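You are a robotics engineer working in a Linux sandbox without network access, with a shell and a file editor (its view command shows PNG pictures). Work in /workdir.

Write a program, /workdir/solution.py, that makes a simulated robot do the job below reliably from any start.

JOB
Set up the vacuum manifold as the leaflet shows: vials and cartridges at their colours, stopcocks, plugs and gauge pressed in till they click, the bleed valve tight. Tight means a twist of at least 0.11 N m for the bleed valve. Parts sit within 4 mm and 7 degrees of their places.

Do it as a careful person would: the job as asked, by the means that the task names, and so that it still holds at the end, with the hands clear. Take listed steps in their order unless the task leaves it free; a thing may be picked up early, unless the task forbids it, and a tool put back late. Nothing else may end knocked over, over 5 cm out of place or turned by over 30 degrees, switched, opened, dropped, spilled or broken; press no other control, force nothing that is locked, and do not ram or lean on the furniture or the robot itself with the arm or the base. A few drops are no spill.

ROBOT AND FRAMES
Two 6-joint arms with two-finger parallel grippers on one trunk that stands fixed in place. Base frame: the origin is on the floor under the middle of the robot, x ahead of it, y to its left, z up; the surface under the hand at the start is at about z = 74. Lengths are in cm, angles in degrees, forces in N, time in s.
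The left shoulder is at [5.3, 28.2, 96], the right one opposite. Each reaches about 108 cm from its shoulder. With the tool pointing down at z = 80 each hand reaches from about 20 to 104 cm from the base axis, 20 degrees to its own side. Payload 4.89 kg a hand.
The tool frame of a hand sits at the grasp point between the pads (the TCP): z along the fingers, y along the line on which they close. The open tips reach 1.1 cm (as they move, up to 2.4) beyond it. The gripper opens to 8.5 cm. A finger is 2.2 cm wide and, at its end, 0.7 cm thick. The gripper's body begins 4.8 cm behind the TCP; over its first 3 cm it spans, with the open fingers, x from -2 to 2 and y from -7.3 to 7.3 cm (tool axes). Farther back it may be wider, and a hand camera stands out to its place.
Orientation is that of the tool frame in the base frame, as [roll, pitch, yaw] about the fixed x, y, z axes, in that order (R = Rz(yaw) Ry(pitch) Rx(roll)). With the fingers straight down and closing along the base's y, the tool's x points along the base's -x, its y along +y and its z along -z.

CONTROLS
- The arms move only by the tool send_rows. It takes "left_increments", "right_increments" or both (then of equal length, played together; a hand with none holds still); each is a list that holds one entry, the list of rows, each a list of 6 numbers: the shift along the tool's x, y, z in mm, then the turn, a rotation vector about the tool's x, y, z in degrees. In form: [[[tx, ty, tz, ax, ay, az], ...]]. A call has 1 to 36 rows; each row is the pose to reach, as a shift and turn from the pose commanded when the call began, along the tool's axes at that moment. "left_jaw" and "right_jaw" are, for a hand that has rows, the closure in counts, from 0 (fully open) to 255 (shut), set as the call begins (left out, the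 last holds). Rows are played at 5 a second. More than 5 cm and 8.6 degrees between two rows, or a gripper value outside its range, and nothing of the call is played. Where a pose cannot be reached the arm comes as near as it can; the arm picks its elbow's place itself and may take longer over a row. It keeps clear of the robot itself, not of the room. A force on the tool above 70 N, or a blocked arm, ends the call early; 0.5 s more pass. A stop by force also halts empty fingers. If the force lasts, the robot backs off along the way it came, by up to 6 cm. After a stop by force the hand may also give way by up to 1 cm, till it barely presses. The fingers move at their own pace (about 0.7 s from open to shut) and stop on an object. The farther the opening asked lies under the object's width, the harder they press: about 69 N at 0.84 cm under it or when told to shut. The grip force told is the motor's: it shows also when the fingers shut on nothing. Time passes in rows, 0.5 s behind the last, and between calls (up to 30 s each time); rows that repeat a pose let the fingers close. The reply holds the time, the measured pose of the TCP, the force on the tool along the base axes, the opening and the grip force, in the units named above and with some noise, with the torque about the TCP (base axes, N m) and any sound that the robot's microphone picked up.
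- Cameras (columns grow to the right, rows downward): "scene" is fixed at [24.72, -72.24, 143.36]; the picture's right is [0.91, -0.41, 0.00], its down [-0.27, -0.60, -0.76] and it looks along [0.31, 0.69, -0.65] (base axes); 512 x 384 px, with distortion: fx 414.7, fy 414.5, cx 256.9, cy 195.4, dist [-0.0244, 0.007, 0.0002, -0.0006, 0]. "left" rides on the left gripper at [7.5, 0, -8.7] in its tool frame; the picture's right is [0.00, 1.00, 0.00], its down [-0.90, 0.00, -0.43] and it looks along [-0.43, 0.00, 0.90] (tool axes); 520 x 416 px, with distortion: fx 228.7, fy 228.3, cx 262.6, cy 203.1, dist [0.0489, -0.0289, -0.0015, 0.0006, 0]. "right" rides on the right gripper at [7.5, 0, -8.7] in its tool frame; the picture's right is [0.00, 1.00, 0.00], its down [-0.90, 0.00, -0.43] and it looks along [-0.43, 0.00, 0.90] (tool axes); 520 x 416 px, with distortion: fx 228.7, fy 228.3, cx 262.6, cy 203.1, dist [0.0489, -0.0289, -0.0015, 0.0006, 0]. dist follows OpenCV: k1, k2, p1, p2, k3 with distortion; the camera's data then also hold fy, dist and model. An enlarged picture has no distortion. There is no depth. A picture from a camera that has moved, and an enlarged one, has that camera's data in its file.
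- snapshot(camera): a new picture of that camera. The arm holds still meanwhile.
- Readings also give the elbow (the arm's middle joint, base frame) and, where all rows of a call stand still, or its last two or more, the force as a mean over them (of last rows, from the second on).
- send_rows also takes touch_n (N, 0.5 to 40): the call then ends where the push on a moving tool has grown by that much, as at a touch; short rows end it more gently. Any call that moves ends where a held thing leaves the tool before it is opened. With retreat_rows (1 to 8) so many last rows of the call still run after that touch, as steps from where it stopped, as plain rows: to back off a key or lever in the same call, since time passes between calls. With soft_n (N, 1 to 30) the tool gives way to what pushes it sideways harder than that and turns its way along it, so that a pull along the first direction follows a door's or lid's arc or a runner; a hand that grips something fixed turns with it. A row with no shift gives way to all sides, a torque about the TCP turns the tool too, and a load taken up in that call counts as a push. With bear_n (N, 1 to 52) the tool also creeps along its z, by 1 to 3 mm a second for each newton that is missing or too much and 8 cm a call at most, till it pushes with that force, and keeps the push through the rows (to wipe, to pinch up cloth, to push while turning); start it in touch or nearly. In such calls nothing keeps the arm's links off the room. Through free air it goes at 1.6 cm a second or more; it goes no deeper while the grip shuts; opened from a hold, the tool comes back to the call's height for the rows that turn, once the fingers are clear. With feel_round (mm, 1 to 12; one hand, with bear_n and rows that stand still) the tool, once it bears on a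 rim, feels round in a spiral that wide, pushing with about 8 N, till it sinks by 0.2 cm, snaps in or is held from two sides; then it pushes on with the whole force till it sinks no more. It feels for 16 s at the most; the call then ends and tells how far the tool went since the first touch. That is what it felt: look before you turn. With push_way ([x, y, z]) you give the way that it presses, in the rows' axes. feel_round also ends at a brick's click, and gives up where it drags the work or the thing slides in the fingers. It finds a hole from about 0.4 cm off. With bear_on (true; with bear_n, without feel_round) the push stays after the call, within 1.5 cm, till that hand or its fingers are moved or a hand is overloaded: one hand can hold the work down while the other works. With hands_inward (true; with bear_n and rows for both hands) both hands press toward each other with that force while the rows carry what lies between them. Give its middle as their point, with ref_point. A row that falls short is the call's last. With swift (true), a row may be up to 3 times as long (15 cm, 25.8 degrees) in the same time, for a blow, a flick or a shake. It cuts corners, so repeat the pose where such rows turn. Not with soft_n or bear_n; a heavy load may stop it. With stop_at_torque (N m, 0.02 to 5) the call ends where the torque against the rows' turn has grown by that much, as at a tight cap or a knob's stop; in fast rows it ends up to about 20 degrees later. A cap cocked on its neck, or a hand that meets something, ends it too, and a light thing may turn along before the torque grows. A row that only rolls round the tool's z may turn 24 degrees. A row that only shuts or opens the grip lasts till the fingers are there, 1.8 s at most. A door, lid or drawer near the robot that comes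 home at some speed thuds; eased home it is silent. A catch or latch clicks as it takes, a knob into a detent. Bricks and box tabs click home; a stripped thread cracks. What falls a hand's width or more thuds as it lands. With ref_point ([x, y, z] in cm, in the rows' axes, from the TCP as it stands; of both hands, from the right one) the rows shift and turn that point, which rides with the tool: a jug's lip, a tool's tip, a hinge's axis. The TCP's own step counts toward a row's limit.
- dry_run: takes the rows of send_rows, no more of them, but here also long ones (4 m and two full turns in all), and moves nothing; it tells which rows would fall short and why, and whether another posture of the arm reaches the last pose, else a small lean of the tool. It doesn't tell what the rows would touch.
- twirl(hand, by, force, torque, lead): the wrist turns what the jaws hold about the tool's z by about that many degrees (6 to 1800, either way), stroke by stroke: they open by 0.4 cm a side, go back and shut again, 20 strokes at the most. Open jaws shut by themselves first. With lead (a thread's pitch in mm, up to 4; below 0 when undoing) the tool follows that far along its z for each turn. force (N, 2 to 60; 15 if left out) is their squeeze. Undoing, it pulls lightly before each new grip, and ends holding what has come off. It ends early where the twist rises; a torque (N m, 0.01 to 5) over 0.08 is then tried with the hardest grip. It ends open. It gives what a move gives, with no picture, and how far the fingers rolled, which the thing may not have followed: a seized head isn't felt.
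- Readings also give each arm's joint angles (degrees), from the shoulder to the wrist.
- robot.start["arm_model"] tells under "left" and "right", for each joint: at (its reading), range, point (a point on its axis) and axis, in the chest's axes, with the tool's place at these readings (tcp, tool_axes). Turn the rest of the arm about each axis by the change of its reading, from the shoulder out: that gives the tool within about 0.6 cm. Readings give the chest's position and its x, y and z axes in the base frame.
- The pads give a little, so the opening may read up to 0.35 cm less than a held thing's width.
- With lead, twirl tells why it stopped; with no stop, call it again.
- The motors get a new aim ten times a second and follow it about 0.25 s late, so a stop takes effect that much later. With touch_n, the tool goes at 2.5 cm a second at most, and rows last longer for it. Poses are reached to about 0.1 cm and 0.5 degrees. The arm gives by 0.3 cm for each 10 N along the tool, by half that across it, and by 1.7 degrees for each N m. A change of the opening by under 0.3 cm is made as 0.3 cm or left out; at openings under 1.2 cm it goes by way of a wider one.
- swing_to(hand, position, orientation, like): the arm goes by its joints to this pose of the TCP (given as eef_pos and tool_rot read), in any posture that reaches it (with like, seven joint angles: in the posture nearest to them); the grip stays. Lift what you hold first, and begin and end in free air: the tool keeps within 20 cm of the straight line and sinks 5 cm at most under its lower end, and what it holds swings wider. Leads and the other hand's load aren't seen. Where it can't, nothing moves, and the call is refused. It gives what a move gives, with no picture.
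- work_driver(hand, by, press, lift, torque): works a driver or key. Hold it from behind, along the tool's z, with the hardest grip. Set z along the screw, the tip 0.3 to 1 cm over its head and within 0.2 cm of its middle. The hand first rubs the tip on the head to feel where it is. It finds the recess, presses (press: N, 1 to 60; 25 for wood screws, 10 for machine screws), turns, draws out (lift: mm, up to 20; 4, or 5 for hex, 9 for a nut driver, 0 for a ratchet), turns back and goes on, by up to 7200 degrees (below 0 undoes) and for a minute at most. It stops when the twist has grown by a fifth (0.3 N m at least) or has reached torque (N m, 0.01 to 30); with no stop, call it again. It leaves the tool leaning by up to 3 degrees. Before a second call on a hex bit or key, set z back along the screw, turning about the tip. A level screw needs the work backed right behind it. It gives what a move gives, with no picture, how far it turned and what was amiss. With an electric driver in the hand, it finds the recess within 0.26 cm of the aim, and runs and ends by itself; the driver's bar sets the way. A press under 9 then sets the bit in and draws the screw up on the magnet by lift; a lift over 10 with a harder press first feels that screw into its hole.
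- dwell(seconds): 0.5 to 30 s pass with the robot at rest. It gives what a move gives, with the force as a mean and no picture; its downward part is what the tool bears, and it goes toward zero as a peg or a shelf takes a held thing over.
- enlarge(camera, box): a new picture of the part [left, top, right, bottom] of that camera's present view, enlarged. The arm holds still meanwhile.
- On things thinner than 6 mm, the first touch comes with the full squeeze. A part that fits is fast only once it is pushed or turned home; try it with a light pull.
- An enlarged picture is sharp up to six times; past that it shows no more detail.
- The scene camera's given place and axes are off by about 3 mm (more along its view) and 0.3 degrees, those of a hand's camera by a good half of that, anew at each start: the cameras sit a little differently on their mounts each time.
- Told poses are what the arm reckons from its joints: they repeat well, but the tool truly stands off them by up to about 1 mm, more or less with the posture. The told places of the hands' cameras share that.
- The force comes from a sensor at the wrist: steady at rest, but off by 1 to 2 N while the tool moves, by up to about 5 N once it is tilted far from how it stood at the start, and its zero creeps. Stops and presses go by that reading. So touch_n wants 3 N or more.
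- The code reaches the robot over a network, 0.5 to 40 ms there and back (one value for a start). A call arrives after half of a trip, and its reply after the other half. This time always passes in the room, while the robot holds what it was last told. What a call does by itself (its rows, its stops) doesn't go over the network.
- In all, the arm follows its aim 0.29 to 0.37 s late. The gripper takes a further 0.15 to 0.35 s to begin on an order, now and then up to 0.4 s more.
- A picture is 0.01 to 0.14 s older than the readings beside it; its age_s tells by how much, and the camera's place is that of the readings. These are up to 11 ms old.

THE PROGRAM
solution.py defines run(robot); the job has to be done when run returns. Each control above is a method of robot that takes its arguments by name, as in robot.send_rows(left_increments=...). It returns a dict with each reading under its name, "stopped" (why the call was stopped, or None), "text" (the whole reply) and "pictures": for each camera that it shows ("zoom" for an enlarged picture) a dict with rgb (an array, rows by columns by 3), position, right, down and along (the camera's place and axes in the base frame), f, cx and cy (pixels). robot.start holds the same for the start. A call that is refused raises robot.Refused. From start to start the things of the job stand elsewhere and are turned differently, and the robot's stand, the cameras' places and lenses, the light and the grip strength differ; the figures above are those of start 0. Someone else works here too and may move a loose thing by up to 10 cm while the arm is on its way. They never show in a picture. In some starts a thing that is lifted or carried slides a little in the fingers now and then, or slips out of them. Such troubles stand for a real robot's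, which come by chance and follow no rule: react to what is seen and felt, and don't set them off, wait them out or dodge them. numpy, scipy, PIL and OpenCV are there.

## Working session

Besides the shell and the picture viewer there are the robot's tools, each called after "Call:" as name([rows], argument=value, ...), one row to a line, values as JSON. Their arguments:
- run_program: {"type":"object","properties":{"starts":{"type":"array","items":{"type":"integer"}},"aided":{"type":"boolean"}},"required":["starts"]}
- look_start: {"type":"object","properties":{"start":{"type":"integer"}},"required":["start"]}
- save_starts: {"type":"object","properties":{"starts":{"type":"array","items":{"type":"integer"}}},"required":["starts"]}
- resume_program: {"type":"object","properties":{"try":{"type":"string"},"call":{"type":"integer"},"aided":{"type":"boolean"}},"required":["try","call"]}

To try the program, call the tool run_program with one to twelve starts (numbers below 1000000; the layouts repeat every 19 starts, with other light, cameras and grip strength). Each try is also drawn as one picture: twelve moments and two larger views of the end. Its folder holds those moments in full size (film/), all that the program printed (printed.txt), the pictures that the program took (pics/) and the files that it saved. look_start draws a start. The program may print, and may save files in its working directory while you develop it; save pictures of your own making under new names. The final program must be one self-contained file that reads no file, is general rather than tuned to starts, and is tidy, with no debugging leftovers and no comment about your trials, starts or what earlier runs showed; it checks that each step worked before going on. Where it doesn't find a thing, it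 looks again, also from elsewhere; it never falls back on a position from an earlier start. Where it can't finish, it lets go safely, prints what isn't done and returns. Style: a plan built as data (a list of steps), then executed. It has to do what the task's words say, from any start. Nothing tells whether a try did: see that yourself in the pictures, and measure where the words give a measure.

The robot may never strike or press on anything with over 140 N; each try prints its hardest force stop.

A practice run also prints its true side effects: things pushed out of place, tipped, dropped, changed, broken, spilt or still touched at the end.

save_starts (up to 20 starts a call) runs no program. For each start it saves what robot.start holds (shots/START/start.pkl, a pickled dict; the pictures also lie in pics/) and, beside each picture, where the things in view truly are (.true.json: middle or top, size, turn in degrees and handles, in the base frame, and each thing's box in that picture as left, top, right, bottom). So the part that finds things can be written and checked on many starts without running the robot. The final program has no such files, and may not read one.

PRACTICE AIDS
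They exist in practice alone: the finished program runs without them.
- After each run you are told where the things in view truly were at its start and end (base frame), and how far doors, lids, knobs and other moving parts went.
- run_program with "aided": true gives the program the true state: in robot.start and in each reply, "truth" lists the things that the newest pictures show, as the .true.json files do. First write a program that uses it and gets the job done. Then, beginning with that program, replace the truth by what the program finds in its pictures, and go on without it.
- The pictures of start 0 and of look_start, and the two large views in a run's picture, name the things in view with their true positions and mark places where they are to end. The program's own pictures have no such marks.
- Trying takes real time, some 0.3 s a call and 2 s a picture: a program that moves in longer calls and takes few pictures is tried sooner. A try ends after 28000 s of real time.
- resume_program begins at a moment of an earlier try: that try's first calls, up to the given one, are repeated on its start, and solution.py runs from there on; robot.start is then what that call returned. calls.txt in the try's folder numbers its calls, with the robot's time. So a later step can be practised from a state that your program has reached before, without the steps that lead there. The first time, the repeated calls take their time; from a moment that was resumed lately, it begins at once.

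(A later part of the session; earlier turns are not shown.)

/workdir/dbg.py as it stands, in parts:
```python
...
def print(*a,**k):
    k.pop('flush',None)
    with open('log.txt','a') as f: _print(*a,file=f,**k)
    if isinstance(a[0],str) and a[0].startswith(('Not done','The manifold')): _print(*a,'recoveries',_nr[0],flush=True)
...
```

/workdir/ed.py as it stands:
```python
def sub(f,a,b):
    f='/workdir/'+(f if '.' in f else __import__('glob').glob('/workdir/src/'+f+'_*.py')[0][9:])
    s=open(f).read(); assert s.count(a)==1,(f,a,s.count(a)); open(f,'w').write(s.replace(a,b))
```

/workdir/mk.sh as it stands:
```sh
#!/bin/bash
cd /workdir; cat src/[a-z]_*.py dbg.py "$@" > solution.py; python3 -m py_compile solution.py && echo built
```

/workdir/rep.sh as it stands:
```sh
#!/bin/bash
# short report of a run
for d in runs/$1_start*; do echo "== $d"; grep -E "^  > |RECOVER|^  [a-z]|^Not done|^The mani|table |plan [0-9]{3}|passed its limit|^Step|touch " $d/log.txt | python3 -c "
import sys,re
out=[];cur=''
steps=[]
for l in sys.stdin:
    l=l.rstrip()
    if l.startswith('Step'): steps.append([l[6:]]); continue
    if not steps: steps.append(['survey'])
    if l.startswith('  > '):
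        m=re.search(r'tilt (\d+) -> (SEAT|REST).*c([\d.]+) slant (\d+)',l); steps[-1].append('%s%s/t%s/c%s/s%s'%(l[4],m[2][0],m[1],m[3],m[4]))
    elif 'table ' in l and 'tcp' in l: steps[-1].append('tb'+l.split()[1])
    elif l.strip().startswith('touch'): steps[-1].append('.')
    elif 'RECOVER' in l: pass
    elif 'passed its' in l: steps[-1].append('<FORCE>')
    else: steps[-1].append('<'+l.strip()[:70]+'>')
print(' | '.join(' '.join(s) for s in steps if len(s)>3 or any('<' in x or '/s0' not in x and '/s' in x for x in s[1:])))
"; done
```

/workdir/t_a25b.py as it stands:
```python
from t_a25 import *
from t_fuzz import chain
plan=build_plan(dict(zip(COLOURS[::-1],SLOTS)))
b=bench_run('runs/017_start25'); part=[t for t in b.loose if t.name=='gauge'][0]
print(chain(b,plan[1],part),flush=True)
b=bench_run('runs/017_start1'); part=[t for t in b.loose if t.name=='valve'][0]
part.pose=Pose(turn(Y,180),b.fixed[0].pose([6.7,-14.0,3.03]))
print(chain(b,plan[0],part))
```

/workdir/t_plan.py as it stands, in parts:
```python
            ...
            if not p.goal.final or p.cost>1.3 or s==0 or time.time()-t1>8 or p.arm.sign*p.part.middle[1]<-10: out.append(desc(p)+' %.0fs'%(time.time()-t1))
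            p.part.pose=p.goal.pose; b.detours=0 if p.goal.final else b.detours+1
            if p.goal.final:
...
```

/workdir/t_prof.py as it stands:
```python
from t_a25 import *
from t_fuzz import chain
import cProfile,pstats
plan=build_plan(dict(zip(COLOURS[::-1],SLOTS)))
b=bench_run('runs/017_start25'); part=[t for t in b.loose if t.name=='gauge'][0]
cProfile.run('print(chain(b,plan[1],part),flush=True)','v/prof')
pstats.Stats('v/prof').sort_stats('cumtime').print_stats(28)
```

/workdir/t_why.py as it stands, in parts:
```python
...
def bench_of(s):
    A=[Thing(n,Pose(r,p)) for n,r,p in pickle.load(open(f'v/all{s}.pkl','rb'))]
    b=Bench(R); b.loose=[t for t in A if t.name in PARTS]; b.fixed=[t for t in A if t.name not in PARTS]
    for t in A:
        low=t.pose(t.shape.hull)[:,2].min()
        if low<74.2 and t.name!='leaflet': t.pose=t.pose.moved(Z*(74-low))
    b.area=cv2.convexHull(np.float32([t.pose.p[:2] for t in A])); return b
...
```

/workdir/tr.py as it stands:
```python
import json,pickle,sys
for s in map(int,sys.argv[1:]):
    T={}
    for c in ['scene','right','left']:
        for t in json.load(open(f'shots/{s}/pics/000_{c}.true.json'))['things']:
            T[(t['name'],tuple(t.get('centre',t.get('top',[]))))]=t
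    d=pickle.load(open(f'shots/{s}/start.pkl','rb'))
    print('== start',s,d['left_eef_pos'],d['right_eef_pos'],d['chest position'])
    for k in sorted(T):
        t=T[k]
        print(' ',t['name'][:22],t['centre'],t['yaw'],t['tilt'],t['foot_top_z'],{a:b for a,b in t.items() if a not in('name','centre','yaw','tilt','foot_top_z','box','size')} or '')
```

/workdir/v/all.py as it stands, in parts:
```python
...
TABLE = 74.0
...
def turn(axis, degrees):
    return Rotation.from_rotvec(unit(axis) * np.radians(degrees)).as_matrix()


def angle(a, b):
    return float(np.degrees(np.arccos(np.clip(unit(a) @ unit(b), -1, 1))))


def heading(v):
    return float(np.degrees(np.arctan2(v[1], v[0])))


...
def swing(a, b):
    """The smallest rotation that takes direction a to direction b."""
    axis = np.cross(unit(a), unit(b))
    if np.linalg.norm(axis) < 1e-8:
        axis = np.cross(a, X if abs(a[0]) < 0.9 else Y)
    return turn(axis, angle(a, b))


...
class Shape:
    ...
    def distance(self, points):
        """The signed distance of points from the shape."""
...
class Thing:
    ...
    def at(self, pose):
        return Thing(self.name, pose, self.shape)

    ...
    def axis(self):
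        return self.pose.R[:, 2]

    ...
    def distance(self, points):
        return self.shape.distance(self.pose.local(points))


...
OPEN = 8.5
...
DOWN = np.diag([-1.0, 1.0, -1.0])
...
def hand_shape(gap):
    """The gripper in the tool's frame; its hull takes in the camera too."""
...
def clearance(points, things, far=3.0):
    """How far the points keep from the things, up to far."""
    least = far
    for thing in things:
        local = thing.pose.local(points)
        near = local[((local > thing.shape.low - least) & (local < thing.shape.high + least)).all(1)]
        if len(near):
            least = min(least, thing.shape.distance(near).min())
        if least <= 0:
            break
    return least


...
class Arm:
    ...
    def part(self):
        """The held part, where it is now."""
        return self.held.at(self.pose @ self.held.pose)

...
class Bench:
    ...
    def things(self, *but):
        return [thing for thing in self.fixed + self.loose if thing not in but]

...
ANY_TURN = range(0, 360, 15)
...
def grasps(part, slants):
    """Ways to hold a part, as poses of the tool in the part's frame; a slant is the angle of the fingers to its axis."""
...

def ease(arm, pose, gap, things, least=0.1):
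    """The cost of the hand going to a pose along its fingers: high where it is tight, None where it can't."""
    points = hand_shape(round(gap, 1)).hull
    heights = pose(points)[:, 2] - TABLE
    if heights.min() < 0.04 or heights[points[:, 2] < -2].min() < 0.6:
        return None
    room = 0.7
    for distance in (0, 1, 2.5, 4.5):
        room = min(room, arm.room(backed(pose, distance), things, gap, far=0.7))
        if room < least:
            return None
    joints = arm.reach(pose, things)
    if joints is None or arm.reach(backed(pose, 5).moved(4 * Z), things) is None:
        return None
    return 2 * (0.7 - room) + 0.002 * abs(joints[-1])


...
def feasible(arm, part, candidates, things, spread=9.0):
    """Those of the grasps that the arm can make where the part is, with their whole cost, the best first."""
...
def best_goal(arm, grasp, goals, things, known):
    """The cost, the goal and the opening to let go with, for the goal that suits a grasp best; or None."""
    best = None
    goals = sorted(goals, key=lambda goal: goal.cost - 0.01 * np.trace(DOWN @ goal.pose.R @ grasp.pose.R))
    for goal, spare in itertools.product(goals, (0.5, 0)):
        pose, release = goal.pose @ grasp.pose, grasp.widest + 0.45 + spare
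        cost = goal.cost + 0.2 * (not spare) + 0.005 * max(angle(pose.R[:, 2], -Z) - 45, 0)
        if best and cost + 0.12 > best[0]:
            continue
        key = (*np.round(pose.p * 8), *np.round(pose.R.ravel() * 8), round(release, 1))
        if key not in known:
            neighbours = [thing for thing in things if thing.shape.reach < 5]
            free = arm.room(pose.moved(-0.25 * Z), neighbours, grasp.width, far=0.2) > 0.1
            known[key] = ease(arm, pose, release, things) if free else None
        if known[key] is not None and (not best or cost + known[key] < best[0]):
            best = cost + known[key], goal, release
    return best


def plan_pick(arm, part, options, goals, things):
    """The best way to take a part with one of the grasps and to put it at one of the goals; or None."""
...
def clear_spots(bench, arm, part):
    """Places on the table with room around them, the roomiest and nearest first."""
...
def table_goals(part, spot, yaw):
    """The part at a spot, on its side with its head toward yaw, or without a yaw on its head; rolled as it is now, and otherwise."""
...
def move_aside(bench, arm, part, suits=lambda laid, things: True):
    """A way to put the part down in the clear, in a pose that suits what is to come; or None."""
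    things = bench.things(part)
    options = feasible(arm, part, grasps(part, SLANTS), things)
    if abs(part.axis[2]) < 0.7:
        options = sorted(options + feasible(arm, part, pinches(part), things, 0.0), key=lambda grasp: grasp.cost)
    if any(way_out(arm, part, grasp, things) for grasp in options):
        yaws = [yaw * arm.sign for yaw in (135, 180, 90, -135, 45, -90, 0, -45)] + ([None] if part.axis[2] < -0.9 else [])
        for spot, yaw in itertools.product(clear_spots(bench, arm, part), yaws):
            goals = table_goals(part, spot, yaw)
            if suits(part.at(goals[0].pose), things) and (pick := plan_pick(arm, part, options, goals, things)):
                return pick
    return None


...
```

```bash
cd /workdir; python3 - <<'E'
from ed import sub
sub('g','''            if suits(part.at(goals[0].pose), things) and (pick := plan_pick(arm, part, options, goals, things)):
''','''            if (pick := plan_pick(arm, part, options, goals, things)) and suits(part.at(pick.goal.pose), things):
''')
sub('f','''def ease(arm, pose, gap, things, least=0.1):
    """The cost of the hand going to a pose along its fingers: high where it is tight, None where it can't."""
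    points = hand_shape(round(gap, 1)).hull
    heights = pose(points)[:, 2] - TABLE
    if heights.min() < 0.04 or heights[points[:, 2] < -2].min() < 0.6:
        return None
''','''def over_table(pose, gap):
    """Whether the fingertips clear the table, and the rest of the hand keeps well off it."""
    points = hand_shape(round(gap, 1)).hull
    return (points @ pose.R[2] - 0.56 * (points[:, 2] < -2)).min() + pose.p[2] > TABLE + 0.04


def ease(arm, pose, gap, things, least=0.1):
    """The cost of the hand going to a pose along its fingers: high where it is tight, None where it can't."""
    if not over_table(pose, gap):
        return None
''')
sub('f','''    goals = sorted(goals, key=lambda goal: goal.cost - 0.01 * np.trace(DOWN @ goal.pose.R @ grasp.pose.R))
    for goal, spare in itertools.product(goals, (0.5, 0)):
        pose, release = goal.pose @ grasp.pose, grasp.widest + 0.45 + spare
        cost = goal.cost + 0.2 * (not spare) + 0.005 * max(angle(pose.R[:, 2], -Z) - 45, 0)
        if best and cost + 0.12 > best[0]:
            continue
''','''    ends = [(goal, goal.pose @ grasp.pose) for goal in goals]
    ends = sorted((end for end in ends if over_table(end[1], grasp.width)), key=lambda end: end[0].cost - 0.01 * np.vdot(DOWN, end[1].R))
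    for (goal, pose), spare in itertools.product(ends, (0.5, 0)):
        release = grasp.widest + 0.45 + spare
        cost = goal.cost + 0.2 * (not spare) + 0.005 * max(np.degrees(np.arccos(min(-pose.R[2, 2], 1))) - 45, 0)
        if best and cost + 0.12 > best[0]:
            continue
''')
sub('d','''    least = far
    for thing in things:
        local = thing.pose.local(points)
        near = local[((local > thing.shape.low - least) & (local < thing.shape.high + least)).all(1)]
        if len(near):
            least = min(least, thing.shape.distance(near).min())
        if least <= 0:
            break
    return least
''','''    least, columns = far, np.ascontiguousarray(points.T)
    for thing in things:
        shape, pose = thing.shape, thing.pose
        off = pose.R.T @ columns - (pose.p @ pose.R + shape.middle)[:, None]
        inside = np.abs(off) < ((shape.high - shape.low) / 2 + least)[:, None]
        near = inside[0] & inside[1] & inside[2]
        if near.any():
            least = min(least, shape.distance(off[:, near].T + shape.middle).min())
        if least <= 0:
            break
    return least
''')
E
OMP_NUM_THREADS=1 python3 t_prof.py | cut -c1-150 | grep -v "^$" | head -24; OMP_NUM_THREADS=1 timeout 400 python3 t_a25b.py
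```

```text
['r gauge(180) REST(180) c0.1 sl180 0>0 ex1 19s', 'r gauge(180) REST(90) c2.2 sl130 50>42 ex1 2s', 'r gauge(90) c0.5 sl54 36>54 ex1 1s']
Mon Dec 28 17:09:35 2026    v/prof
         18771548 function calls (18771538 primitive calls) in 21.754 seconds
   Ordered by: cumulative time
   List reduced from 233 to 28 due to restriction <28>
   ncalls  tottime  percall  cumtime  percall filename:lineno(function)
        1    0.000    0.000   21.757   21.757 {built-in method builtins.exec}
        1    0.000    0.000   21.757   21.757 <string>:1(<module>)
        1    0.000    0.000   21.757   21.757 /workdir/t_fuzz.py:5(chain)
        3    0.000    0.000   21.756    7.252 /workdir/v/all.py:1521(plan_move)
        3    0.000    0.000   19.211    6.404 /workdir/v/all.py:1506(detour)
        6    0.001    0.000   17.912    2.985 /workdir/v/all.py:1491(move_aside)
       19    0.022    0.001   16.721    0.880 /workdir/v/all.py:1383(feasible)
     7661    0.027    0.000   14.745    0.002 /workdir/v/all.py:1353(ease)
     3758    0.026    0.000   10.869    0.003 /workdir/v/all.py:997(reach)
     3758    1.330    0.000    9.410    0.003 /workdir/v/all.py:886(solve)
        5    0.000    0.000    7.067    1.413 /workdir/v/all.py:1512(racked)
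        5    0.000    0.000    7.067    1.413 /workdir/v/all.py:1487(move_to_rack)
103925/103915    0.053    0.000    5.321    0.000 {built-in method builtins.sorted}
       79    0.007    0.000    4.907    0.062 /workdir/v/all.py:1418(plan_pick)
     9958    0.307    0.000    4.857    0.000 /workdir/v/all.py:1398(best_goal)
    11648    0.448    0.000    3.837    0.000 /workdir/v/all.py:989(room)
    33665    1.267    0.000    3.032    0.000 /workdir/v/all.py:876(place)
     7123    0.080    0.000    2.716    0.000 /workdir/v/all.py:1285(grasps)
['r gauge(180) REST(180) c0.1 sl180 0>0 ex1 14s', 'r gauge(180) REST(90) c2.2 sl130 50>42 ex1 2s', 'r gauge(90) c0.5 sl54 36>54 ex1 0s']
['r valve(180) REST(180) c1.7 sl150 30>30 ex1 4s', 'r valve(180) REST(180) c0.8 sl150 30>30 ex1 9s', 'r valve(180) REST(180) c0.8 sl150 30>30 ex1 9s', 'r valve(180) REST(180) c0.8 sl150 30>30 ex1 9s', 'r valve(180) REST(180) c0.8 sl150 30>30 ex1 9s', 'r valve(180) REST(180) c0.8 sl150 30>30 ex1 9s', '!!!loop']
```

```bash
cd /workdir; python3 - <<'E'
from ed import sub
sub('g','''def table_goals(part, spot, yaw):
    """The part at a spot, on its side with its head toward yaw, or without a yaw on its head; rolled as it is now, and otherwise."""
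    if yaw is None:
        R = swing(part.axis, -Z) @ part.pose.R
    else:
        level = part.axis * [1, 1, 0] if abs(part.axis[2]) < 0.999 else X
        R = turn(Z, yaw - heading(level)) @ swing(part.axis, level) @ part.pose.R
    goals = []
''','''def table_goals(part, spot, yaw, tilt):
    """The part at a spot, tilted with its head toward yaw: as it is rolled now, and rolled otherwise."""
    level = part.axis * [1, 1, 0] if abs(part.axis[2]) < 0.999 else X
    R = turn(Z, yaw - heading(level)) @ swing(part.axis, turn(np.cross(Z, level), tilt) @ Z) @ part.pose.R
    goals = []
''')
sub('g','''        yaws = [yaw * arm.sign for yaw in (135, 180, 90, -135, 45, -90, 0, -45)] + ([None] if part.axis[2] < -0.9 else [])
        for spot, yaw in itertools.product(clear_spots(bench, arm, part), yaws):
            goals = table_goals(part, spot, yaw)
''','''        tilts = (90, 107, 180) if part.axis[2] < -0.9 else (90,)
        for spot, tilt, yaw in itertools.product(clear_spots(bench, arm, part), tilts, (135, 180, 90, -135, 45, -90, 0, -45)):
            goals = table_goals(part, spot, yaw * arm.sign, tilt)
''')
E
OMP_NUM_THREADS=1 timeout 400 python3 t_a25b.py
```

```text
['r gauge(180) REST(107) c1.6 sl150 30>48 ex1 2s', 'r gauge(107) c0.5 sl66 41>66 ex1 0s']
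['r valve(180) REST(107) c2.0 sl150 30>43 ex1 23s', 'r valve(107) REST(90) c2.5 sl90 17>0 ex1 6s', 'r valve(90) c0.6 sl42 48>42 ex1 1s']
```

```bash
cd /workdir; (OMP_NUM_THREADS=1 python3 t_plan.py 0 1 2 3 4 5 6 7 8 9 > v/p1.txt 2>&1 &  OMP_NUM_THREADS=1 python3 t_plan.py 10 11 12 13 14 15 16 17 18 > v/p2.txt 2>&1; wait); cat v/p1.txt v/p2.txt | cut -c1-900
```

```text
Still running in the background as job /tmp/bash_jobs.1000/d7f56e4dbd38 (pid 6840).
```

```bash
cd /workdir; cat v/p1.txt v/p2.txt | cut -c1-900
```

```text
0 60s r valve(0) c0.1 sl0 0>0 ex1 3s | r gauge(0) c0.2 sl0 0>0 ex1 2s | l carrier(0) c0.1 sl0 0>0 ex1 0s | l blue vial(0) c0.1 sl0 0>0 ex1 0s | l green vial(0) c0.8 sl0 0>0 ex1 1s | l yellow vial(0) c0.5 sl0 0>0 ex1 1s | l red vial(0) c0.7 sl0 0>0 ex1 1s | r lid(0) c0.0 sl0 0>0 ex1 0s | r plug(92) c1.1 sl90 2>90 ex1 7s | r plug(93) REST(90) c1.3 sl93 0>3 ex1 10s | r plug(90) c1.1 sl54 36>54 ex1 5s | r stopcock(91) c1.0 sl42 49>42 ex1 6s | r stopcock(90) c1.4 sl54 36>54 ex1 3s | r stopcock(91) REST(90) c1.7 sl91 25>10 ex1 4s | r stopcock(90) c0.9 sl54 36>54 ex1 3s | r stopcock(91) REST(90) c1.5 sl110 19>20 ex1 7s | r stopcock(90) c1.5 sl42 48>42 ex1 2s | l blue cartridge(0) c0.1 sl0 0>0 ex1 1s | l green cartridge(88) REST(90) c1.8 sl88 0>2 ex1 1s | r green cartridge(90) c0.5 sl42 48>42 ex1 1s | l yellow cartridge(0) c0.1 sl0 0>0 ex1 2s | l red cartridge(0) c0.1 sl0 0>0 ex1 2s
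1 125s r stopcock(93) REST(90) c0.9 sl54 39>36 ex2 4s | r stopcock(90) REST(90) c2.1 sl90 25>10 ex1 3s | r stopcock(90) REST(90) c2.4 sl90 25>10 ex2 42s | r stopcock(90) c2.3 sl42 48>42 ex1 43s | green cartridge missing. | 
2 71s r gauge(154) REST(90) c1.3 sl130 24>40 ex1 4s | r plug(89) REST(90) c1.4 sl89 0>1 ex1 4s | l stopcock(87) REST(90) c3.1 sl97 15>8 ex2 3s | r stopcock(90) REST(0) c3.4 sl42 48>42 ex1 28s
3 123s r plug(99) REST(90) c0.9 sl110 11>20 ex1 7s | r stopcock(90) REST(90) c1.0 sl130 40>40 ex1 10s | r stopcock(90) REST(90) c1.0 sl66 24>24 ex1 5s | r stopcock(90) c1.3 sl54 36>54 ex1 2s | r stopcock(91) REST(90) c0.9 sl130 39>40 ex1 37s | r stopcock(90) c2.5 sl42 48>42 ex1 35s
4 40s r gauge(155) REST(90) c1.2 sl130 26>42 ex1 2s | r plug(91) REST(90) c1.4 sl91 0>1 ex1 5s | r stopcock(90) REST(90) c2.0 sl90 25>25 ex1 2s | r stopcock(87) REST(90) c1.5 sl87 0>15 ex1 4s | r stopcock(90) c1.4 sl42 48>42 ex1 1s
5 34s r plug(93) c1.6 sl42 51>42 ex1 0s | r plug(86) REST(90) c1.6 sl61 25>29 ex1 2s | r stopcock(90) REST(90) c1.2 sl90 0>0 ex1 2s | r stopcock(93) REST(90) c1.9 sl80 15>12 ex2 2s | r stopcock(90) REST(90) c1.3 sl90 0>0 ex1 2s | r stopcock(79) REST(90) c1.7 sl79 0>11 ex1 2s | r stopcock(90) c1.3 sl42 48>42 ex1 2s
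6 38s r gauge(180) REST(90) c1.8 sl130 50>40 ex1 2s | r plug(89) REST(90) c3.0 sl89 25>25 ex1 8s | r stopcock(90) REST(90) c1.6 sl90 0>0 ex1 2s
7 43s r plug(89) REST(90) c1.4 sl89 0>1 ex1 9s | r stopcock(89) REST(90) c2.7 sl89 25>10 ex1 4s | r stopcock(90) c1.6 sl42 48>42 ex1 2s
10 68s r stopcock(92) REST(90) c2.1 sl117 25>27 ex2 12s | r stopcock(90) c1.4 sl42 48>42 ex1 4s | r stopcock(88) REST(90) c1.0 sl130 42>40 ex1 16s | r stopcock(91) REST(90) c2.5 sl91 0>15 ex1 5s
11 44s r plug(91) REST(90) c1.4 sl66 25>24 ex1 7s | r stopcock(90) REST(90) c1.1 sl54 36>36 ex1 4s
12 38s r stopcock(91) REST(90) c1.6 sl66 25>24 ex1 3s | r stopcock(91) REST(90) c2.5 sl91 0>15 ex1 8s | r stopcock(90) c1.5 sl42 48>42 ex1 2s | l yellow cartridge(87) REST(90) c2.0 sl94 25>24 ex1 1s | red cartridge missing. | 
13 106s r plug(92) c1.3 sl90 2>90 ex1 5s | r plug(102) REST(90) c1.3 sl66 36>24 ex1 7s | r stopcock(90) REST(90) c0.9 sl66 24>24 ex1 4s | r stopcock(102) REST(90) c1.7 sl89 15>8 ex2 4s | r stopcock(90) REST(90) c0.9 sl66 24>24 ex1 32s | r stopcock(90) c2.2 sl42 48>42 ex1 31s
14 119s r plug(180) REST(180) c0.3 sl180 0>0 ex1 22s | r plug(180) REST(180) c0.3 sl180 0>0 ex1 21s | r plug(180) REST(180) c0.3 sl180 0>0 ex1 21s | r plug(180) REST(180) c0.3 sl180 0>0 ex1 21s | r stopcock(90) REST(90) c1.4 sl90 0>0 ex1 6s | r stopcock(91) c1.6 sl54 37>54 ex1 4s | r stopcock(90) REST(90) c1.3 sl90 0>0 ex1 3s
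15 52s r plug(92) REST(90) c1.3 sl66 26>24 ex1 7s | r plug(90) c1.5 sl78 12>78 ex1 4s | r stopcock(91) REST(90) c2.2 sl110 19>20 ex1 3s | r stopcock(90) c1.5 sl66 24>66 ex1 2s | r stopcock(89) REST(90) c1.0 sl130 41>40 ex1 11s | r stopcock(90) REST(90) c2.3 sl90 0>0 ex1 2s | r stopcock(90) c1.4 sl66 24>66 ex1 1s
16 64s r stopcock(92) REST(90) c1.9 sl92 0>2 ex2 12s | r stopcock(90) c1.6 sl54 36>54 ex1 2s | r stopcock(90) REST(90) c1.5 sl90 0>0 ex1 12s | r stopcock(90) REST(90) c3.0 sl90 25>10 ex1 4s
```

```bash
cd /workdir; cat v/p1.txt v/p2.txt | grep -E "^(8|9|17|18) " | cut -c1-900; grep -h -A3 "plug.*tilt 1[78]" runs/014_start14/printed.txt | cut -c1-150 | head; cat > t_x.py <<'E'
from t_why import *
b=bench_of(14); part=[t for t in b.loose if t.name=='plug' and t.axis[2]<-.9][0]; arm=b.arms['right']; things=b.things(part)
print(part.pose.p,part.pose(part.shape.hull)[:,2].min())
for sl in (110,130,150,180):
    G=list(grasps(part,(sl,-sl))); print(sl,len(G),sorted({round((part.pose@g.pose)(hand_shape(round(g.opening,1)).hull)[:,2].min()-74,2) for g in G}),len(feasible(arm,part,G,things)))
E
OMP_NUM_THREADS=1 python3 t_x.py
```

```text
[ 38.64 -24.98  77.2 ] 74.0
110 0 [] 0
130 192 [np.float64(-1.17), np.float64(-1.15), np.float64(-0.87), np.float64(-0.85)] 0
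150 192 [np.float64(-0.58), np.float64(-0.56), np.float64(-0.55), np.float64(-0.28), np.float64(-0.26), np.float64(-0.25)] 0
180 144 [np.float64(0.12), np.float64(0.15), np.float64(0.52), np.float64(0.55), np.float64(0.82), np.float64(0.85)] 132
```

```bash
cd /workdir; python3 - <<'E'
from ed import sub
sub('f','(3.4, 3.0, 2.5), OPEN','(3.4,), OPEN')
sub('f','(2.4, 2.1, 1.7), OPEN','(2.4,), OPEN')
sub('f','''    rolls = first + np.array(ANY_TURN if abs(up[2]) > 0.7 else (0, 180))
''','''    rolls = first + np.array(ANY_TURN if abs(up[2]) > 0.7 else (0, 180))
    levels = hold.levels if up[2] > -0.9 else [level - lift for level in hold.levels[:1] for lift in (0.4, 0.85)]
''')
sub('f','for k, level in enumerate(hold.levels) for j','for k, level in enumerate(levels) for j')
E
OMP_NUM_THREADS=1 python3 t_x.py;  OMP_NUM_THREADS=1 timeout 400 python3 t_a25b.py; cat v/p1.txt v/p2.txt | grep -E "^(8|9|17|18) " | cut -c1-900; python3 tr.py 14 | grep -i plug
```

```text
[ 38.64 -24.98  77.2 ] 74.0
110 0 [] 0
130 192 [np.float64(-0.47), np.float64(-0.45), np.float64(-0.02), np.float64(-0.0)] 0
150 192 [np.float64(0.12), np.float64(0.14), np.float64(0.15), np.float64(0.57), np.float64(0.59), np.float64(0.6)] 128
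180 144 [np.float64(0.12), np.float64(0.15), np.float64(1.22), np.float64(1.25), np.float64(1.67), np.float64(1.7)] 132
['r gauge(180) REST(107) c1.3 sl150 30>44 ex1 2s', 'r gauge(107) c0.6 sl66 41>66 ex1 0s']
['r valve(180) REST(107) c1.6 sl150 30>43 ex1 21s', 'r valve(107) REST(90) c2.5 sl90 17>0 ex1 3s', 'r valve(90) c0.6 sl42 48>42 ex1 0s']
8 120s r stopcock(90) REST(90) c1.2 sl66 24>24 ex1 41s | r stopcock(90) c2.3 sl42 48>42 ex1 47s
  blanking plug [38.6, -25.0, 76.4] -88.0 0 [74.8, 78.0] 
  blanking plug [42.9, -13.9, 74.7] 64.0 90 [74.0, 75.4] 
```

```bash
cd /workdir; sleep 60; cat v/p1.txt v/p2.txt | grep -E "^(9|17|18) " | cut -c1-900; ps aux | grep t_plan | head -3
```

```text
9 43s r plug(91) REST(90) c1.5 sl91 0>1 ex1 5s | r plug(90) c1.5 sl78 12>78 ex1 4s | r stopcock(84) c1.5 sl54 30>54 ex1 2s | r stopcock(98) REST(90) c2.3 sl98 0>8 ex1 4s | r stopcock(104) REST(90) c1.2 sl110 6>20 ex2 3s
agent     7030  0.0  0.0   4320  2640 ?        S    17:23   0:00 grep t_plan
```

```bash
cd /workdir; pkill -f t_plan.py; sed -i 's/            p.part.pose=p.goal.pose; b.detours/            if os.environ.get("V"): print(step.label,desc(p),p.part.middle,"%.0fs"%(time.time()-t1),flush=True)\n            p.part.pose=p.goal.pose; b.detours/' t_plan.py; (V=1 OMP_NUM_THREADS=1 timeout 280 python3 t_plan.py 17 > v/p1.txt 2>&1 &  OMP_NUM_THREADS=1 timeout 280 python3 t_plan.py 18 14 > v/p2.txt 2>&1; wait); cat v/p1.txt v/p2.txt | cut -c1-900
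```

```text
bleed valve r valve(0) c0.6 sl0 0>0 ex1 [ 68.17 -12.49  75.52] 0s
gauge r gauge(7) c0.1 sl0 7>0 ex1 [ 84.61 -27.62  76.16] 1s
carrier l carrier(0) c0.1 sl0 0>0 ex1 [48.23 41.62 78.31] 0s
blue vial l blue vial(0) c0.1 sl0 0>0 ex1 [59.43 36.96 78.15] 0s
green vial l green vial(0) c0.8 sl0 0>0 ex1 [59.52 28.15 78.14] 1s
yellow vial l yellow vial(0) c0.5 sl0 0>0 ex1 [59.38 41.36 78.17] 1s
red vial l red vial(0) c0.8 sl0 0>0 ex1 [59.46 32.57 78.16] 1s
lid l lid(0) c0.0 sl0 0>0 ex1 [52.59  6.18 76.16] 0s
right plug r plug(0) c0.1 sl0 0>0 ex1 [ 49.97 -24.64  76.42] 1s
left plug r plug(93) REST(90) c1.2 sl66 27>24 ex1 [ 53.53 -11.02  74.76] 10s
left plug r plug(90) c1.2 sl54 36>54 ex1 [81.   -9.   74.69] 5s
stopcock at blue r stopcock(0) c0.1 sl0 0>0 ex1 [ 64.2  -27.5   77.21] 2s
stopcock at green r stopcock(88) REST(90) c1.1 sl54 34>36 ex1 [ 57.69 -24.91  74.55] 70s
stopcock at green r stopcock(90) c2.0 sl42 48>42 ex1 [ 54.42 -37.41  74.57] 94s
stopcock at yellow r stopcock(90) c1.4 sl54 36>54 ex1 [81.19 -9.19 74.55] 4s
stopcock at red r stopcock(91) c2.7 sl54 37>54 ex1 [ 56.49 -19.86  74.59] 23s
blue cartridge l blue cartridge(0) c0.1 sl0 0>0 ex1 [66.79 36.7  77.65] 2s
green cartridge l green cartridge(0) c0.1 sl0 0>0 ex1 [68.36 55.04 77.65] 2s
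yellow cartridge l yellow cartridge(0) c0.1 sl0 0>0 ex1 [66.56 25.79 77.65] 1s
red cartridge l red cartridge(0) c0.1 sl0 0>0 ex1 [78.4  28.33 77.65] 2s
17 221s r plug(93) REST(90) c1.2 sl66 27>24 ex1 10s | r stopcock(88) REST(90) c1.1 sl54 34>36 ex1 70s | r stopcock(90) c2.0 sl42 48>42 ex1 94s | r stopcock(90) c1.4 sl54 36>54 ex1 4s | r stopcock(91) c2.7 sl54 37>54 ex1 23s
18 42s r plug(93) REST(90) c1.4 sl93 25>10 ex1 6s | r plug(90) c1.4 sl54 36>54 ex1 5s | r stopcock(90) c1.4 sl54 36>54 ex1 3s | r stopcock(94) REST(90) c1.9 sl110 16>20 ex2 5s | l green cartridge(88) REST(90) c1.3 sl63 25>27 ex1 1s
14 74s r plug(180) REST(107) c1.2 sl150 30>43 ex1 6s | r stopcock(90) REST(90) c1.4 sl90 0>0 ex1 6s | r stopcock(90) REST(90) c1.2 sl90 0>0 ex1 9s | r stopcock(91) REST(90) c1.1 sl110 19>20 ex1 25s
```

```bash
cd /workdir; ./mk.sh; nohup env OMP_NUM_THREADS=1 python3 t_fuzz.py $(seq 100 190) > v/fuzz1.txt 2>&1 &
```

```text
built
```

Call:
run_program(starts=[5,7,8,9,25], aided=true)

```text
start 5: the program ran to its end; ended at 1807 s after 881 calls; force stops 0; side effects: none; picture: runs/018_start5/film.png
truly, at the start (base frame, cm): vial carrier middle [45.7, 40.3, 78.3], turned -103.0 degrees; manifold lid middle [46.6, -6.8, 76.2], turned -101.0 degrees; red-banded vial middle [55.8, 27.8, 78.2], turned -90.0 degrees; red-banded cartridge middle [73.2, 35.6, 77.7], turned -22.0 degrees; yellow-banded vial middle [55.8, 36.6, 78.2], turned -90.0 degrees; yellow-banded cartridge middle [72.1, 14.6, 77.7], turned 14.0 degrees; green-banded vial middle [55.8, 23.4, 78.2], turned -90.0 degrees; green-banded cartridge middle [78.0, 42.9, 77.7], turned -151.0 degrees; blue-banded vial middle [55.8, 32.2, 78.2], turned -90.0 degrees; blue-banded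 cartridge middle [61.1, 27.5, 77.7], turned -177.0 degrees; luer stopcock middle [55.8, -17.9, 74.6], turned 59.0 degrees; luer stopcock middle [52.4, -31.9, 74.6], turned 175.0 degrees; luer stopcock middle [61.6, -34.1, 74.6], turned -9.0 degrees; luer stopcock middle [53.6, -36.3, 74.9], turned 125.0 degrees; blanking plug middle [50.5, -26.8, 74.7], turned -32.0 degrees; blanking plug middle [46.3, -34.3, 74.7], turned 160.0 degrees
truly, at the end (base frame, cm): vial carrier middle [60.4, 2.4, 79.3], turned -90.0 degrees; manifold lid middle [60.3, 2.5, 85.4], turned -90.0 degrees; red-banded vial middle [60.3, 8.8, 79.2], turned -135.0 degrees; red-banded cartridge middle [60.3, 8.9, 90.9], turned -82.0 degrees; yellow-banded vial middle [60.4, 5.6, 79.2], turned -150.0 degrees; yellow-banded cartridge middle [60.2, 5.7, 90.9], turned 29.0 degrees; green-banded vial middle [60.3, -0.8, 79.2], turned -150.0 degrees; green-banded cartridge middle [60.2, -0.7, 90.9], turned 119.0 degrees; blue-banded vial middle [60.3, -3.9, 79.2], turned -121.0 degrees; blue-banded cartridge middle [60.3, -3.9, 91.0], turned -177.0 degrees; luer stopcock middle [60.0, -3.9, 85.9], turned -89.0 degrees; luer stopcock middle [60.0, 8.9, 85.9], turned -90.0 degrees; luer stopcock middle [59.9, 5.7, 85.9], turned -90.0 degrees; luer stopcock middle [60.0, -0.7, 85.9], turned -89.0 degrees; blanking plug middle [60.2, 12.1, 86.0], turned 110.0 degrees; blanking plug middle [60.3, -7.1, 86.0], turned -25.0 degrees
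The manifold is set up. recoveries 0

start 7: the program ran to its end; ended at 1818 s after 896 calls; force stops 0; side effects: none; picture: runs/018_start7/film.png
truly, at the start (base frame, cm): vial carrier middle [49.7, 25.7, 78.3], turned -90.0 degrees; manifold lid middle [52.9, -8.3, 76.2], turned -74.0 degrees; red-banded vial middle [58.8, 24.3, 78.2], turned -101.0 degrees; red-banded cartridge middle [87.6, 27.5, 77.7], turned -122.0 degrees; yellow-banded vial middle [60.5, 32.9, 78.2], turned -101.0 degrees; yellow-banded cartridge middle [78.9, 15.3, 77.7], turned -136.0 degrees; green-banded vial middle [58.0, 20.0, 78.2], turned -101.0 degrees; green-banded cartridge middle [83.7, 40.9, 77.7], turned 107.0 degrees; blue-banded vial middle [59.6, 28.6, 78.2], turned -101.0 degrees; blue-banded cartridge middle [72.7, 12.4, 77.7], turned -43.0 degrees; luer stopcock middle [65.6, -23.1, 74.6], turned -93.0 degrees; luer stopcock middle [59.2, -31.4, 75.1], turned -131.0 degrees; luer stopcock middle [54.5, -43.9, 74.6], turned -148.0 degrees; luer stopcock middle [66.8, -45.3, 74.6], turned 50.0 degrees; blanking plug middle [50.6, -24.0, 74.7], turned -60.0 degrees; blanking plug middle [56.3, -32.3, 74.7], turned -169.0 degrees
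truly, at the end (base frame, cm): vial carrier middle [65.3, -2.5, 79.3], turned -91.0 degrees; manifold lid middle [65.3, -2.6, 85.4], turned -90.0 degrees; red-banded vial middle [65.4, 3.8, 79.2], turned 169.0 degrees; red-banded cartridge middle [65.3, 3.8, 90.9], turned 178.0 degrees; yellow-banded vial middle [65.3, 0.7, 79.2], turned -146.0 degrees; yellow-banded cartridge middle [65.3, 0.6, 90.9], turned -120.0 degrees; green-banded vial middle [65.2, -5.7, 79.2], turned -11.0 degrees; green-banded cartridge middle [65.4, -5.8, 90.9], turned 33.0 degrees; blue-banded vial middle [65.2, -8.9, 79.2], turned -131.0 degrees; blue-banded cartridge middle [65.4, -8.9, 90.9], turned -42.0 degrees; luer stopcock middle [65.0, 3.9, 85.9], turned -91.0 degrees; luer stopcock middle [65.0, 0.6, 85.9], turned -90.0 degrees; luer stopcock middle [65.1, -9.0, 85.9], turned -90.0 degrees; luer stopcock middle [65.0, -5.8, 85.9], turned -89.0 degrees; blanking plug middle [65.4, -12.2, 86.0], turned -15.0 degrees; blanking plug middle [65.2, 7.0, 86.0], turned 101.0 degrees
The manifold is set up. recoveries 1

start 8: the program ran to its end; ended at 1683 s after 846 calls; force stops 0; side effects: none; picture: runs/018_start8/film.png
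truly, at the start (base frame, cm): vial carrier middle [55.1, 30.6, 78.3], turned -92.0 degrees; manifold lid middle [58.1, 3.7, 76.2], turned 78.0 degrees; red-banded vial middle [66.0, 25.9, 78.2], turned -97.0 degrees; red-banded cartridge middle [89.1, 33.9, 77.7], turned -177.0 degrees; yellow-banded vial middle [67.2, 34.6, 78.2], turned -97.0 degrees; yellow-banded cartridge middle [82.0, 12.3, 77.7], turned 82.0 degrees; green-banded vial middle [65.4, 21.6, 78.2], turned -97.0 degrees; green-banded cartridge middle [77.4, 45.1, 77.7], turned -171.0 degrees; blue-banded vial middle [66.6, 30.3, 78.2], turned -97.0 degrees; blue-banded cartridge middle [76.8, 27.8, 78.5], turned -90.0 degrees; luer stopcock middle [63.1, -18.5, 74.6], turned -137.0 degrees; luer stopcock middle [63.0, -23.1, 74.6], turned 49.0 degrees; luer stopcock middle [68.1, -34.7, 77.2], turned -97.0 degrees; luer stopcock middle [65.9, -41.8, 77.2], turned 157.0 degrees; blanking plug middle [52.6, -12.3, 74.7], turned -19.0 degrees; blanking plug middle [53.9, -18.0, 74.7], turned -91.0 degrees
truly, at the end (base frame, cm): vial carrier middle [70.3, 2.4, 79.3], turned -90.0 degrees; manifold lid middle [70.3, 2.5, 85.4], turned 90.0 degrees; red-banded vial middle [70.3, 8.8, 79.2], turned -142.0 degrees; red-banded cartridge middle [70.3, 8.8, 90.9], turned 109.0 degrees; yellow-banded vial middle [70.4, 5.6, 79.2], turned -142.0 degrees; yellow-banded cartridge middle [70.3, 5.7, 90.9], turned 97.0 degrees; green-banded vial middle [70.3, -0.7, 79.2], turned -172.0 degrees; green-banded cartridge middle [70.3, -0.8, 90.9], turned 99.0 degrees; blue-banded vial middle [70.4, -3.9, 79.2], turned -127.0 degrees; blue-banded cartridge middle [70.4, -4.0, 90.9], turned -90.0 degrees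; luer stopcock middle [70.0, 5.7, 85.9], turned -91.0 degrees; luer stopcock middle [70.0, 8.8, 85.9], turned -90.0 degrees; luer stopcock middle [70.1, -4.0, 85.9], turned -89.0 degrees; luer stopcock middle [70.0, -0.7, 85.9], turned -90.0 degrees; blanking plug middle [70.4, -7.1, 86.0], turned -30.0 degrees; blanking plug middle [70.2, 12.1, 86.0], turned -60.0 degrees
The manifold is set up. recoveries 1

start 9: the program ran to its end; ended at 1852 s after 889 calls; force stops 0; side effects: none; picture: runs/018_start9/film.png
truly, at the start (base frame, cm): vial carrier middle [39.5, 28.6, 78.3], turned -93.0 degrees; manifold lid middle [43.3, -7.8, 76.2], turned 94.0 degrees; red-banded vial middle [50.5, 24.6, 78.2], turned -77.0 degrees; red-banded cartridge middle [68.7, 16.9, 77.7], turned -104.0 degrees; yellow-banded vial middle [48.6, 33.2, 78.2], turned -77.0 degrees; yellow-banded cartridge middle [64.8, 5.2, 77.7], turned 30.0 degrees; green-banded vial middle [51.5, 20.3, 78.2], turned -77.0 degrees; green-banded cartridge middle [66.8, 42.2, 77.7], turned -84.0 degrees; blue-banded vial middle [49.5, 28.9, 78.2], turned -77.0 degrees; blue-banded cartridge middle [72.1, 12.8, 77.7], turned -108.0 degrees; luer stopcock middle [47.3, -29.3, 74.6], turned -171.0 degrees; luer stopcock middle [49.1, -33.5, 75.1], turned -133.0 degrees; luer stopcock middle [51.5, -38.2, 77.2], turned -90.0 degrees; luer stopcock middle [42.7, -45.8, 74.6], turned -179.0 degrees; blanking plug middle [34.0, -29.0, 74.7], turned -123.0 degrees; blanking plug middle [36.0, -35.3, 74.7], turned -129.0 degrees
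truly, at the end (base frame, cm): vial carrier middle [55.3, -2.6, 79.3], turned -90.0 degrees; manifold lid middle [55.4, -2.5, 85.4], turned 90.0 degrees; red-banded vial middle [55.2, 3.9, 79.2], turned -33.0 degrees; red-banded cartridge middle [55.4, 3.9, 91.0], turned -149.0 degrees; yellow-banded vial middle [55.2, 0.6, 79.2], turned -123.0 degrees; yellow-banded cartridge middle [55.4, 0.7, 91.0], turned 44.0 degrees; green-banded vial middle [55.2, -5.8, 79.2], turned -108.0 degrees; green-banded cartridge middle [55.4, -5.7, 90.9], turned -174.0 degrees; blue-banded vial middle [55.2, -8.9, 79.2], turned -63.0 degrees; blue-banded cartridge middle [55.4, -8.9, 91.0], turned -94.0 degrees; luer stopcock middle [55.1, 0.7, 85.9], turned -90.0 degrees; luer stopcock middle [55.1, 3.9, 85.9], turned -90.0 degrees; luer stopcock middle [55.1, -8.9, 86.0], turned -90.0 degrees; luer stopcock middle [55.1, -5.7, 85.9], turned -89.0 degrees; blanking plug middle [55.4, -12.1, 86.0], turned -41.0 degrees; blanking plug middle [55.4, 7.1, 86.0], turned 32.0 degrees
The manifold is set up. recoveries 2

start 25: the program ran to its end; ended at 1711 s after 845 calls; force stops 0; side effects: none; picture: runs/018_start25/film.png
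truly, at the start (base frame, cm): vial carrier middle [44.6, 24.4, 78.3], turned -90.0 degrees; manifold lid middle [47.2, -7.8, 76.2], turned -89.0 degrees; red-banded vial middle [54.2, 18.2, 78.2], turned -86.0 degrees; red-banded cartridge middle [81.0, 10.6, 77.7], turned 135.0 degrees; yellow-banded vial middle [53.6, 27.0, 78.2], turned -86.0 degrees; yellow-banded cartridge middle [69.2, -0.1, 77.7], turned -88.0 degrees; green-banded vial middle [54.5, 13.8, 78.2], turned -86.0 degrees; green-banded cartridge middle [73.5, 28.3, 77.7], turned -91.0 degrees; blue-banded vial middle [53.9, 22.6, 78.2], turned -86.0 degrees; blue-banded cartridge middle [74.0, 18.7, 77.7], turned -97.0 degrees; luer stopcock middle [44.3, -25.7, 74.6], turned 174.0 degrees; luer stopcock middle [53.5, -38.9, 74.6], turned -29.0 degrees; luer stopcock middle [57.1, -41.1, 77.2], turned -92.0 degrees; luer stopcock middle [56.9, -45.5, 77.2], turned -92.0 degrees; blanking plug middle [51.0, -29.1, 74.7], turned 60.0 degrees; blanking plug middle [50.0, -40.2, 74.7], turned -27.0 degrees
truly, at the end (base frame, cm): vial carrier middle [60.4, -7.5, 79.3], turned -90.0 degrees; manifold lid middle [60.3, -7.4, 85.4], turned -90.0 degrees; red-banded vial middle [60.3, -1.1, 79.2], turned -116.0 degrees; red-banded cartridge middle [60.3, -1.1, 90.9], turned 91.0 degrees; yellow-banded vial middle [60.5, -4.3, 79.2], turned -131.0 degrees; yellow-banded cartridge middle [60.3, -4.2, 91.0], turned -73.0 degrees; green-banded vial middle [60.4, -10.6, 79.2], turned -101.0 degrees; green-banded cartridge middle [60.3, -10.6, 91.0], turned -151.0 degrees; blue-banded vial middle [60.5, -13.8, 79.2], turned -56.0 degrees; blue-banded cartridge middle [60.3, -13.8, 90.9], turned -81.0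 degrees; luer stopcock middle [60.0, -4.2, 85.9], turned -90.0 degrees; luer stopcock middle [60.0, -1.0, 85.9], turned -90.0 degrees; luer stopcock middle [60.0, -10.6, 85.9], turned -90.0 degrees; luer stopcock middle [60.0, -13.8, 85.9], turned -90.0 degrees; blanking plug middle [60.3, -17.0, 86.1], turned -29.0 degrees; blanking plug middle [60.3, 2.2, 86.0], turned 173.0 degrees
The manifold is set up. recoveries 1
```

```bash
cd /workdir; ./rep.sh 018; echo; cat v/fuzz1.txt | wc -l; grep '!!!' v/fuzz1.txt | cut -c1-250
```

```text
== runs/018_start25
gauge rR/t180/c1.3/s150 tb-0.31 . rS/t56/c0.4/s30 . | right plug rS/t90/c0.9/s90 tb-0.18 . | left plug rR/t92/c3.0/s92 <the fingers missed the plug> rR/t90/c1.5/s66 tb-0.21 . rS/t92/c0.8/s42 tb-0.24 . | stopcock at yellow rS/t91/c1.1/s54 tb-0.18 . | stopcock at red rR/t92/c1.1/s92 . rS/t90/c1.3/s42 tb-0.15 . | red cartridge lS/t0/c0.1/s0 . <The manifold is set up.>
== runs/018_start5
right plug rR/t90/c1.4/s90 tb-0.24 . rS/t90/c0.4/s42 tb-0.19 . | left plug rR/t89/c1.6/s89 tb-0.10 . rS/t89/c0.8/s42 tb-0.14 . | stopcock at blue rR/t90/c1.3/s90 tb-0.40 . rS/t90/c0.9/s54 tb-0.22 . | stopcock at green rR/t93/c1.8/s110 . rS/t90/c1.1/s42 tb-0.22 . | stopcock at yellow rR/t90/c1.2/s90 tb-0.35 . rS/t90/c0.9/s54 tb-0.22 . | stopcock at red rR/t79/c1.6/s79 tb-0.18 . rS/t90/c1.6/s42 tb-0.16 . | red cartridge lS/t0/c0.1/s0 . <The manifold is set up.>
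== runs/018_start7
right plug rS/t89/c0.6/s42 tb-0.19 . | left plug rR/t89/c1.4/s89 tb-0.26 . rS/t90/c0.8/s42 tb-0.27 . | stopcock at blue rS/t91/c0.9/s54 tb-0.25 . | stopcock at green rS/t91/c1.3/s42 tb-0.22 . | stopcock at yellow rS/t103/c1.0/s54 . | stopcock at red rR/t90/c2.5/s90 tb-0.41 . rS/t91/c2.7/s54 <the stopcock has turned in the fingers> rS/t91/c2.5/s42 . | red cartridge lS/t0/c0.1/s0 . <The manifold is set up.>
== runs/018_start8
right plug rS/t89/c0.5/s42 tb-0.09 . | left plug rS/t90/c0.8/s42 tb-0.09 . | stopcock at green rS/t0/c0.3/s0 <the fingers missed the stopcock> rS/t90/c1.5/s42 tb-0.10 . | stopcock at yellow rS/t91/c1.6/s42 tb-0.28 . | stopcock at red rR/t91/c1.2/s66 tb-0.17 . rR/t91/c1.3/s54 tb-0.22 . rS/t90/c1.3/s42 tb-0.13 . | red cartridge lS/t0/c0.1/s0 . <The manifold is set up.>
== runs/018_start9
right plug rR/t91/c1.5/s91 tb-0.15 . rS/t90/c0.8/s90 <the plug is no longer where it was> rS/t89/c0.8/s90 tb-0.22 . <the right arm was stopped short (stopped in row 4 (right hand): the ar> | left plug rS/t88/c1.0/s54 tb-0.19 . | stopcock at green rR/t92/c1.0/s130 tb-0.21 . rS/t91/c1.5/s42 tb-0.26 . | stopcock at yellow rR/t89/c2.2/s89 tb-0.24 . rS/t91/c1.1/s54 tb-0.23 . | stopcock at red rR/t103/c1.3/s110 . rS/t90/c1.2/s42 tb-0.14 . | red cartridge lS/t0/c0.1/s0 . <The manifold is set up.>

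90
```

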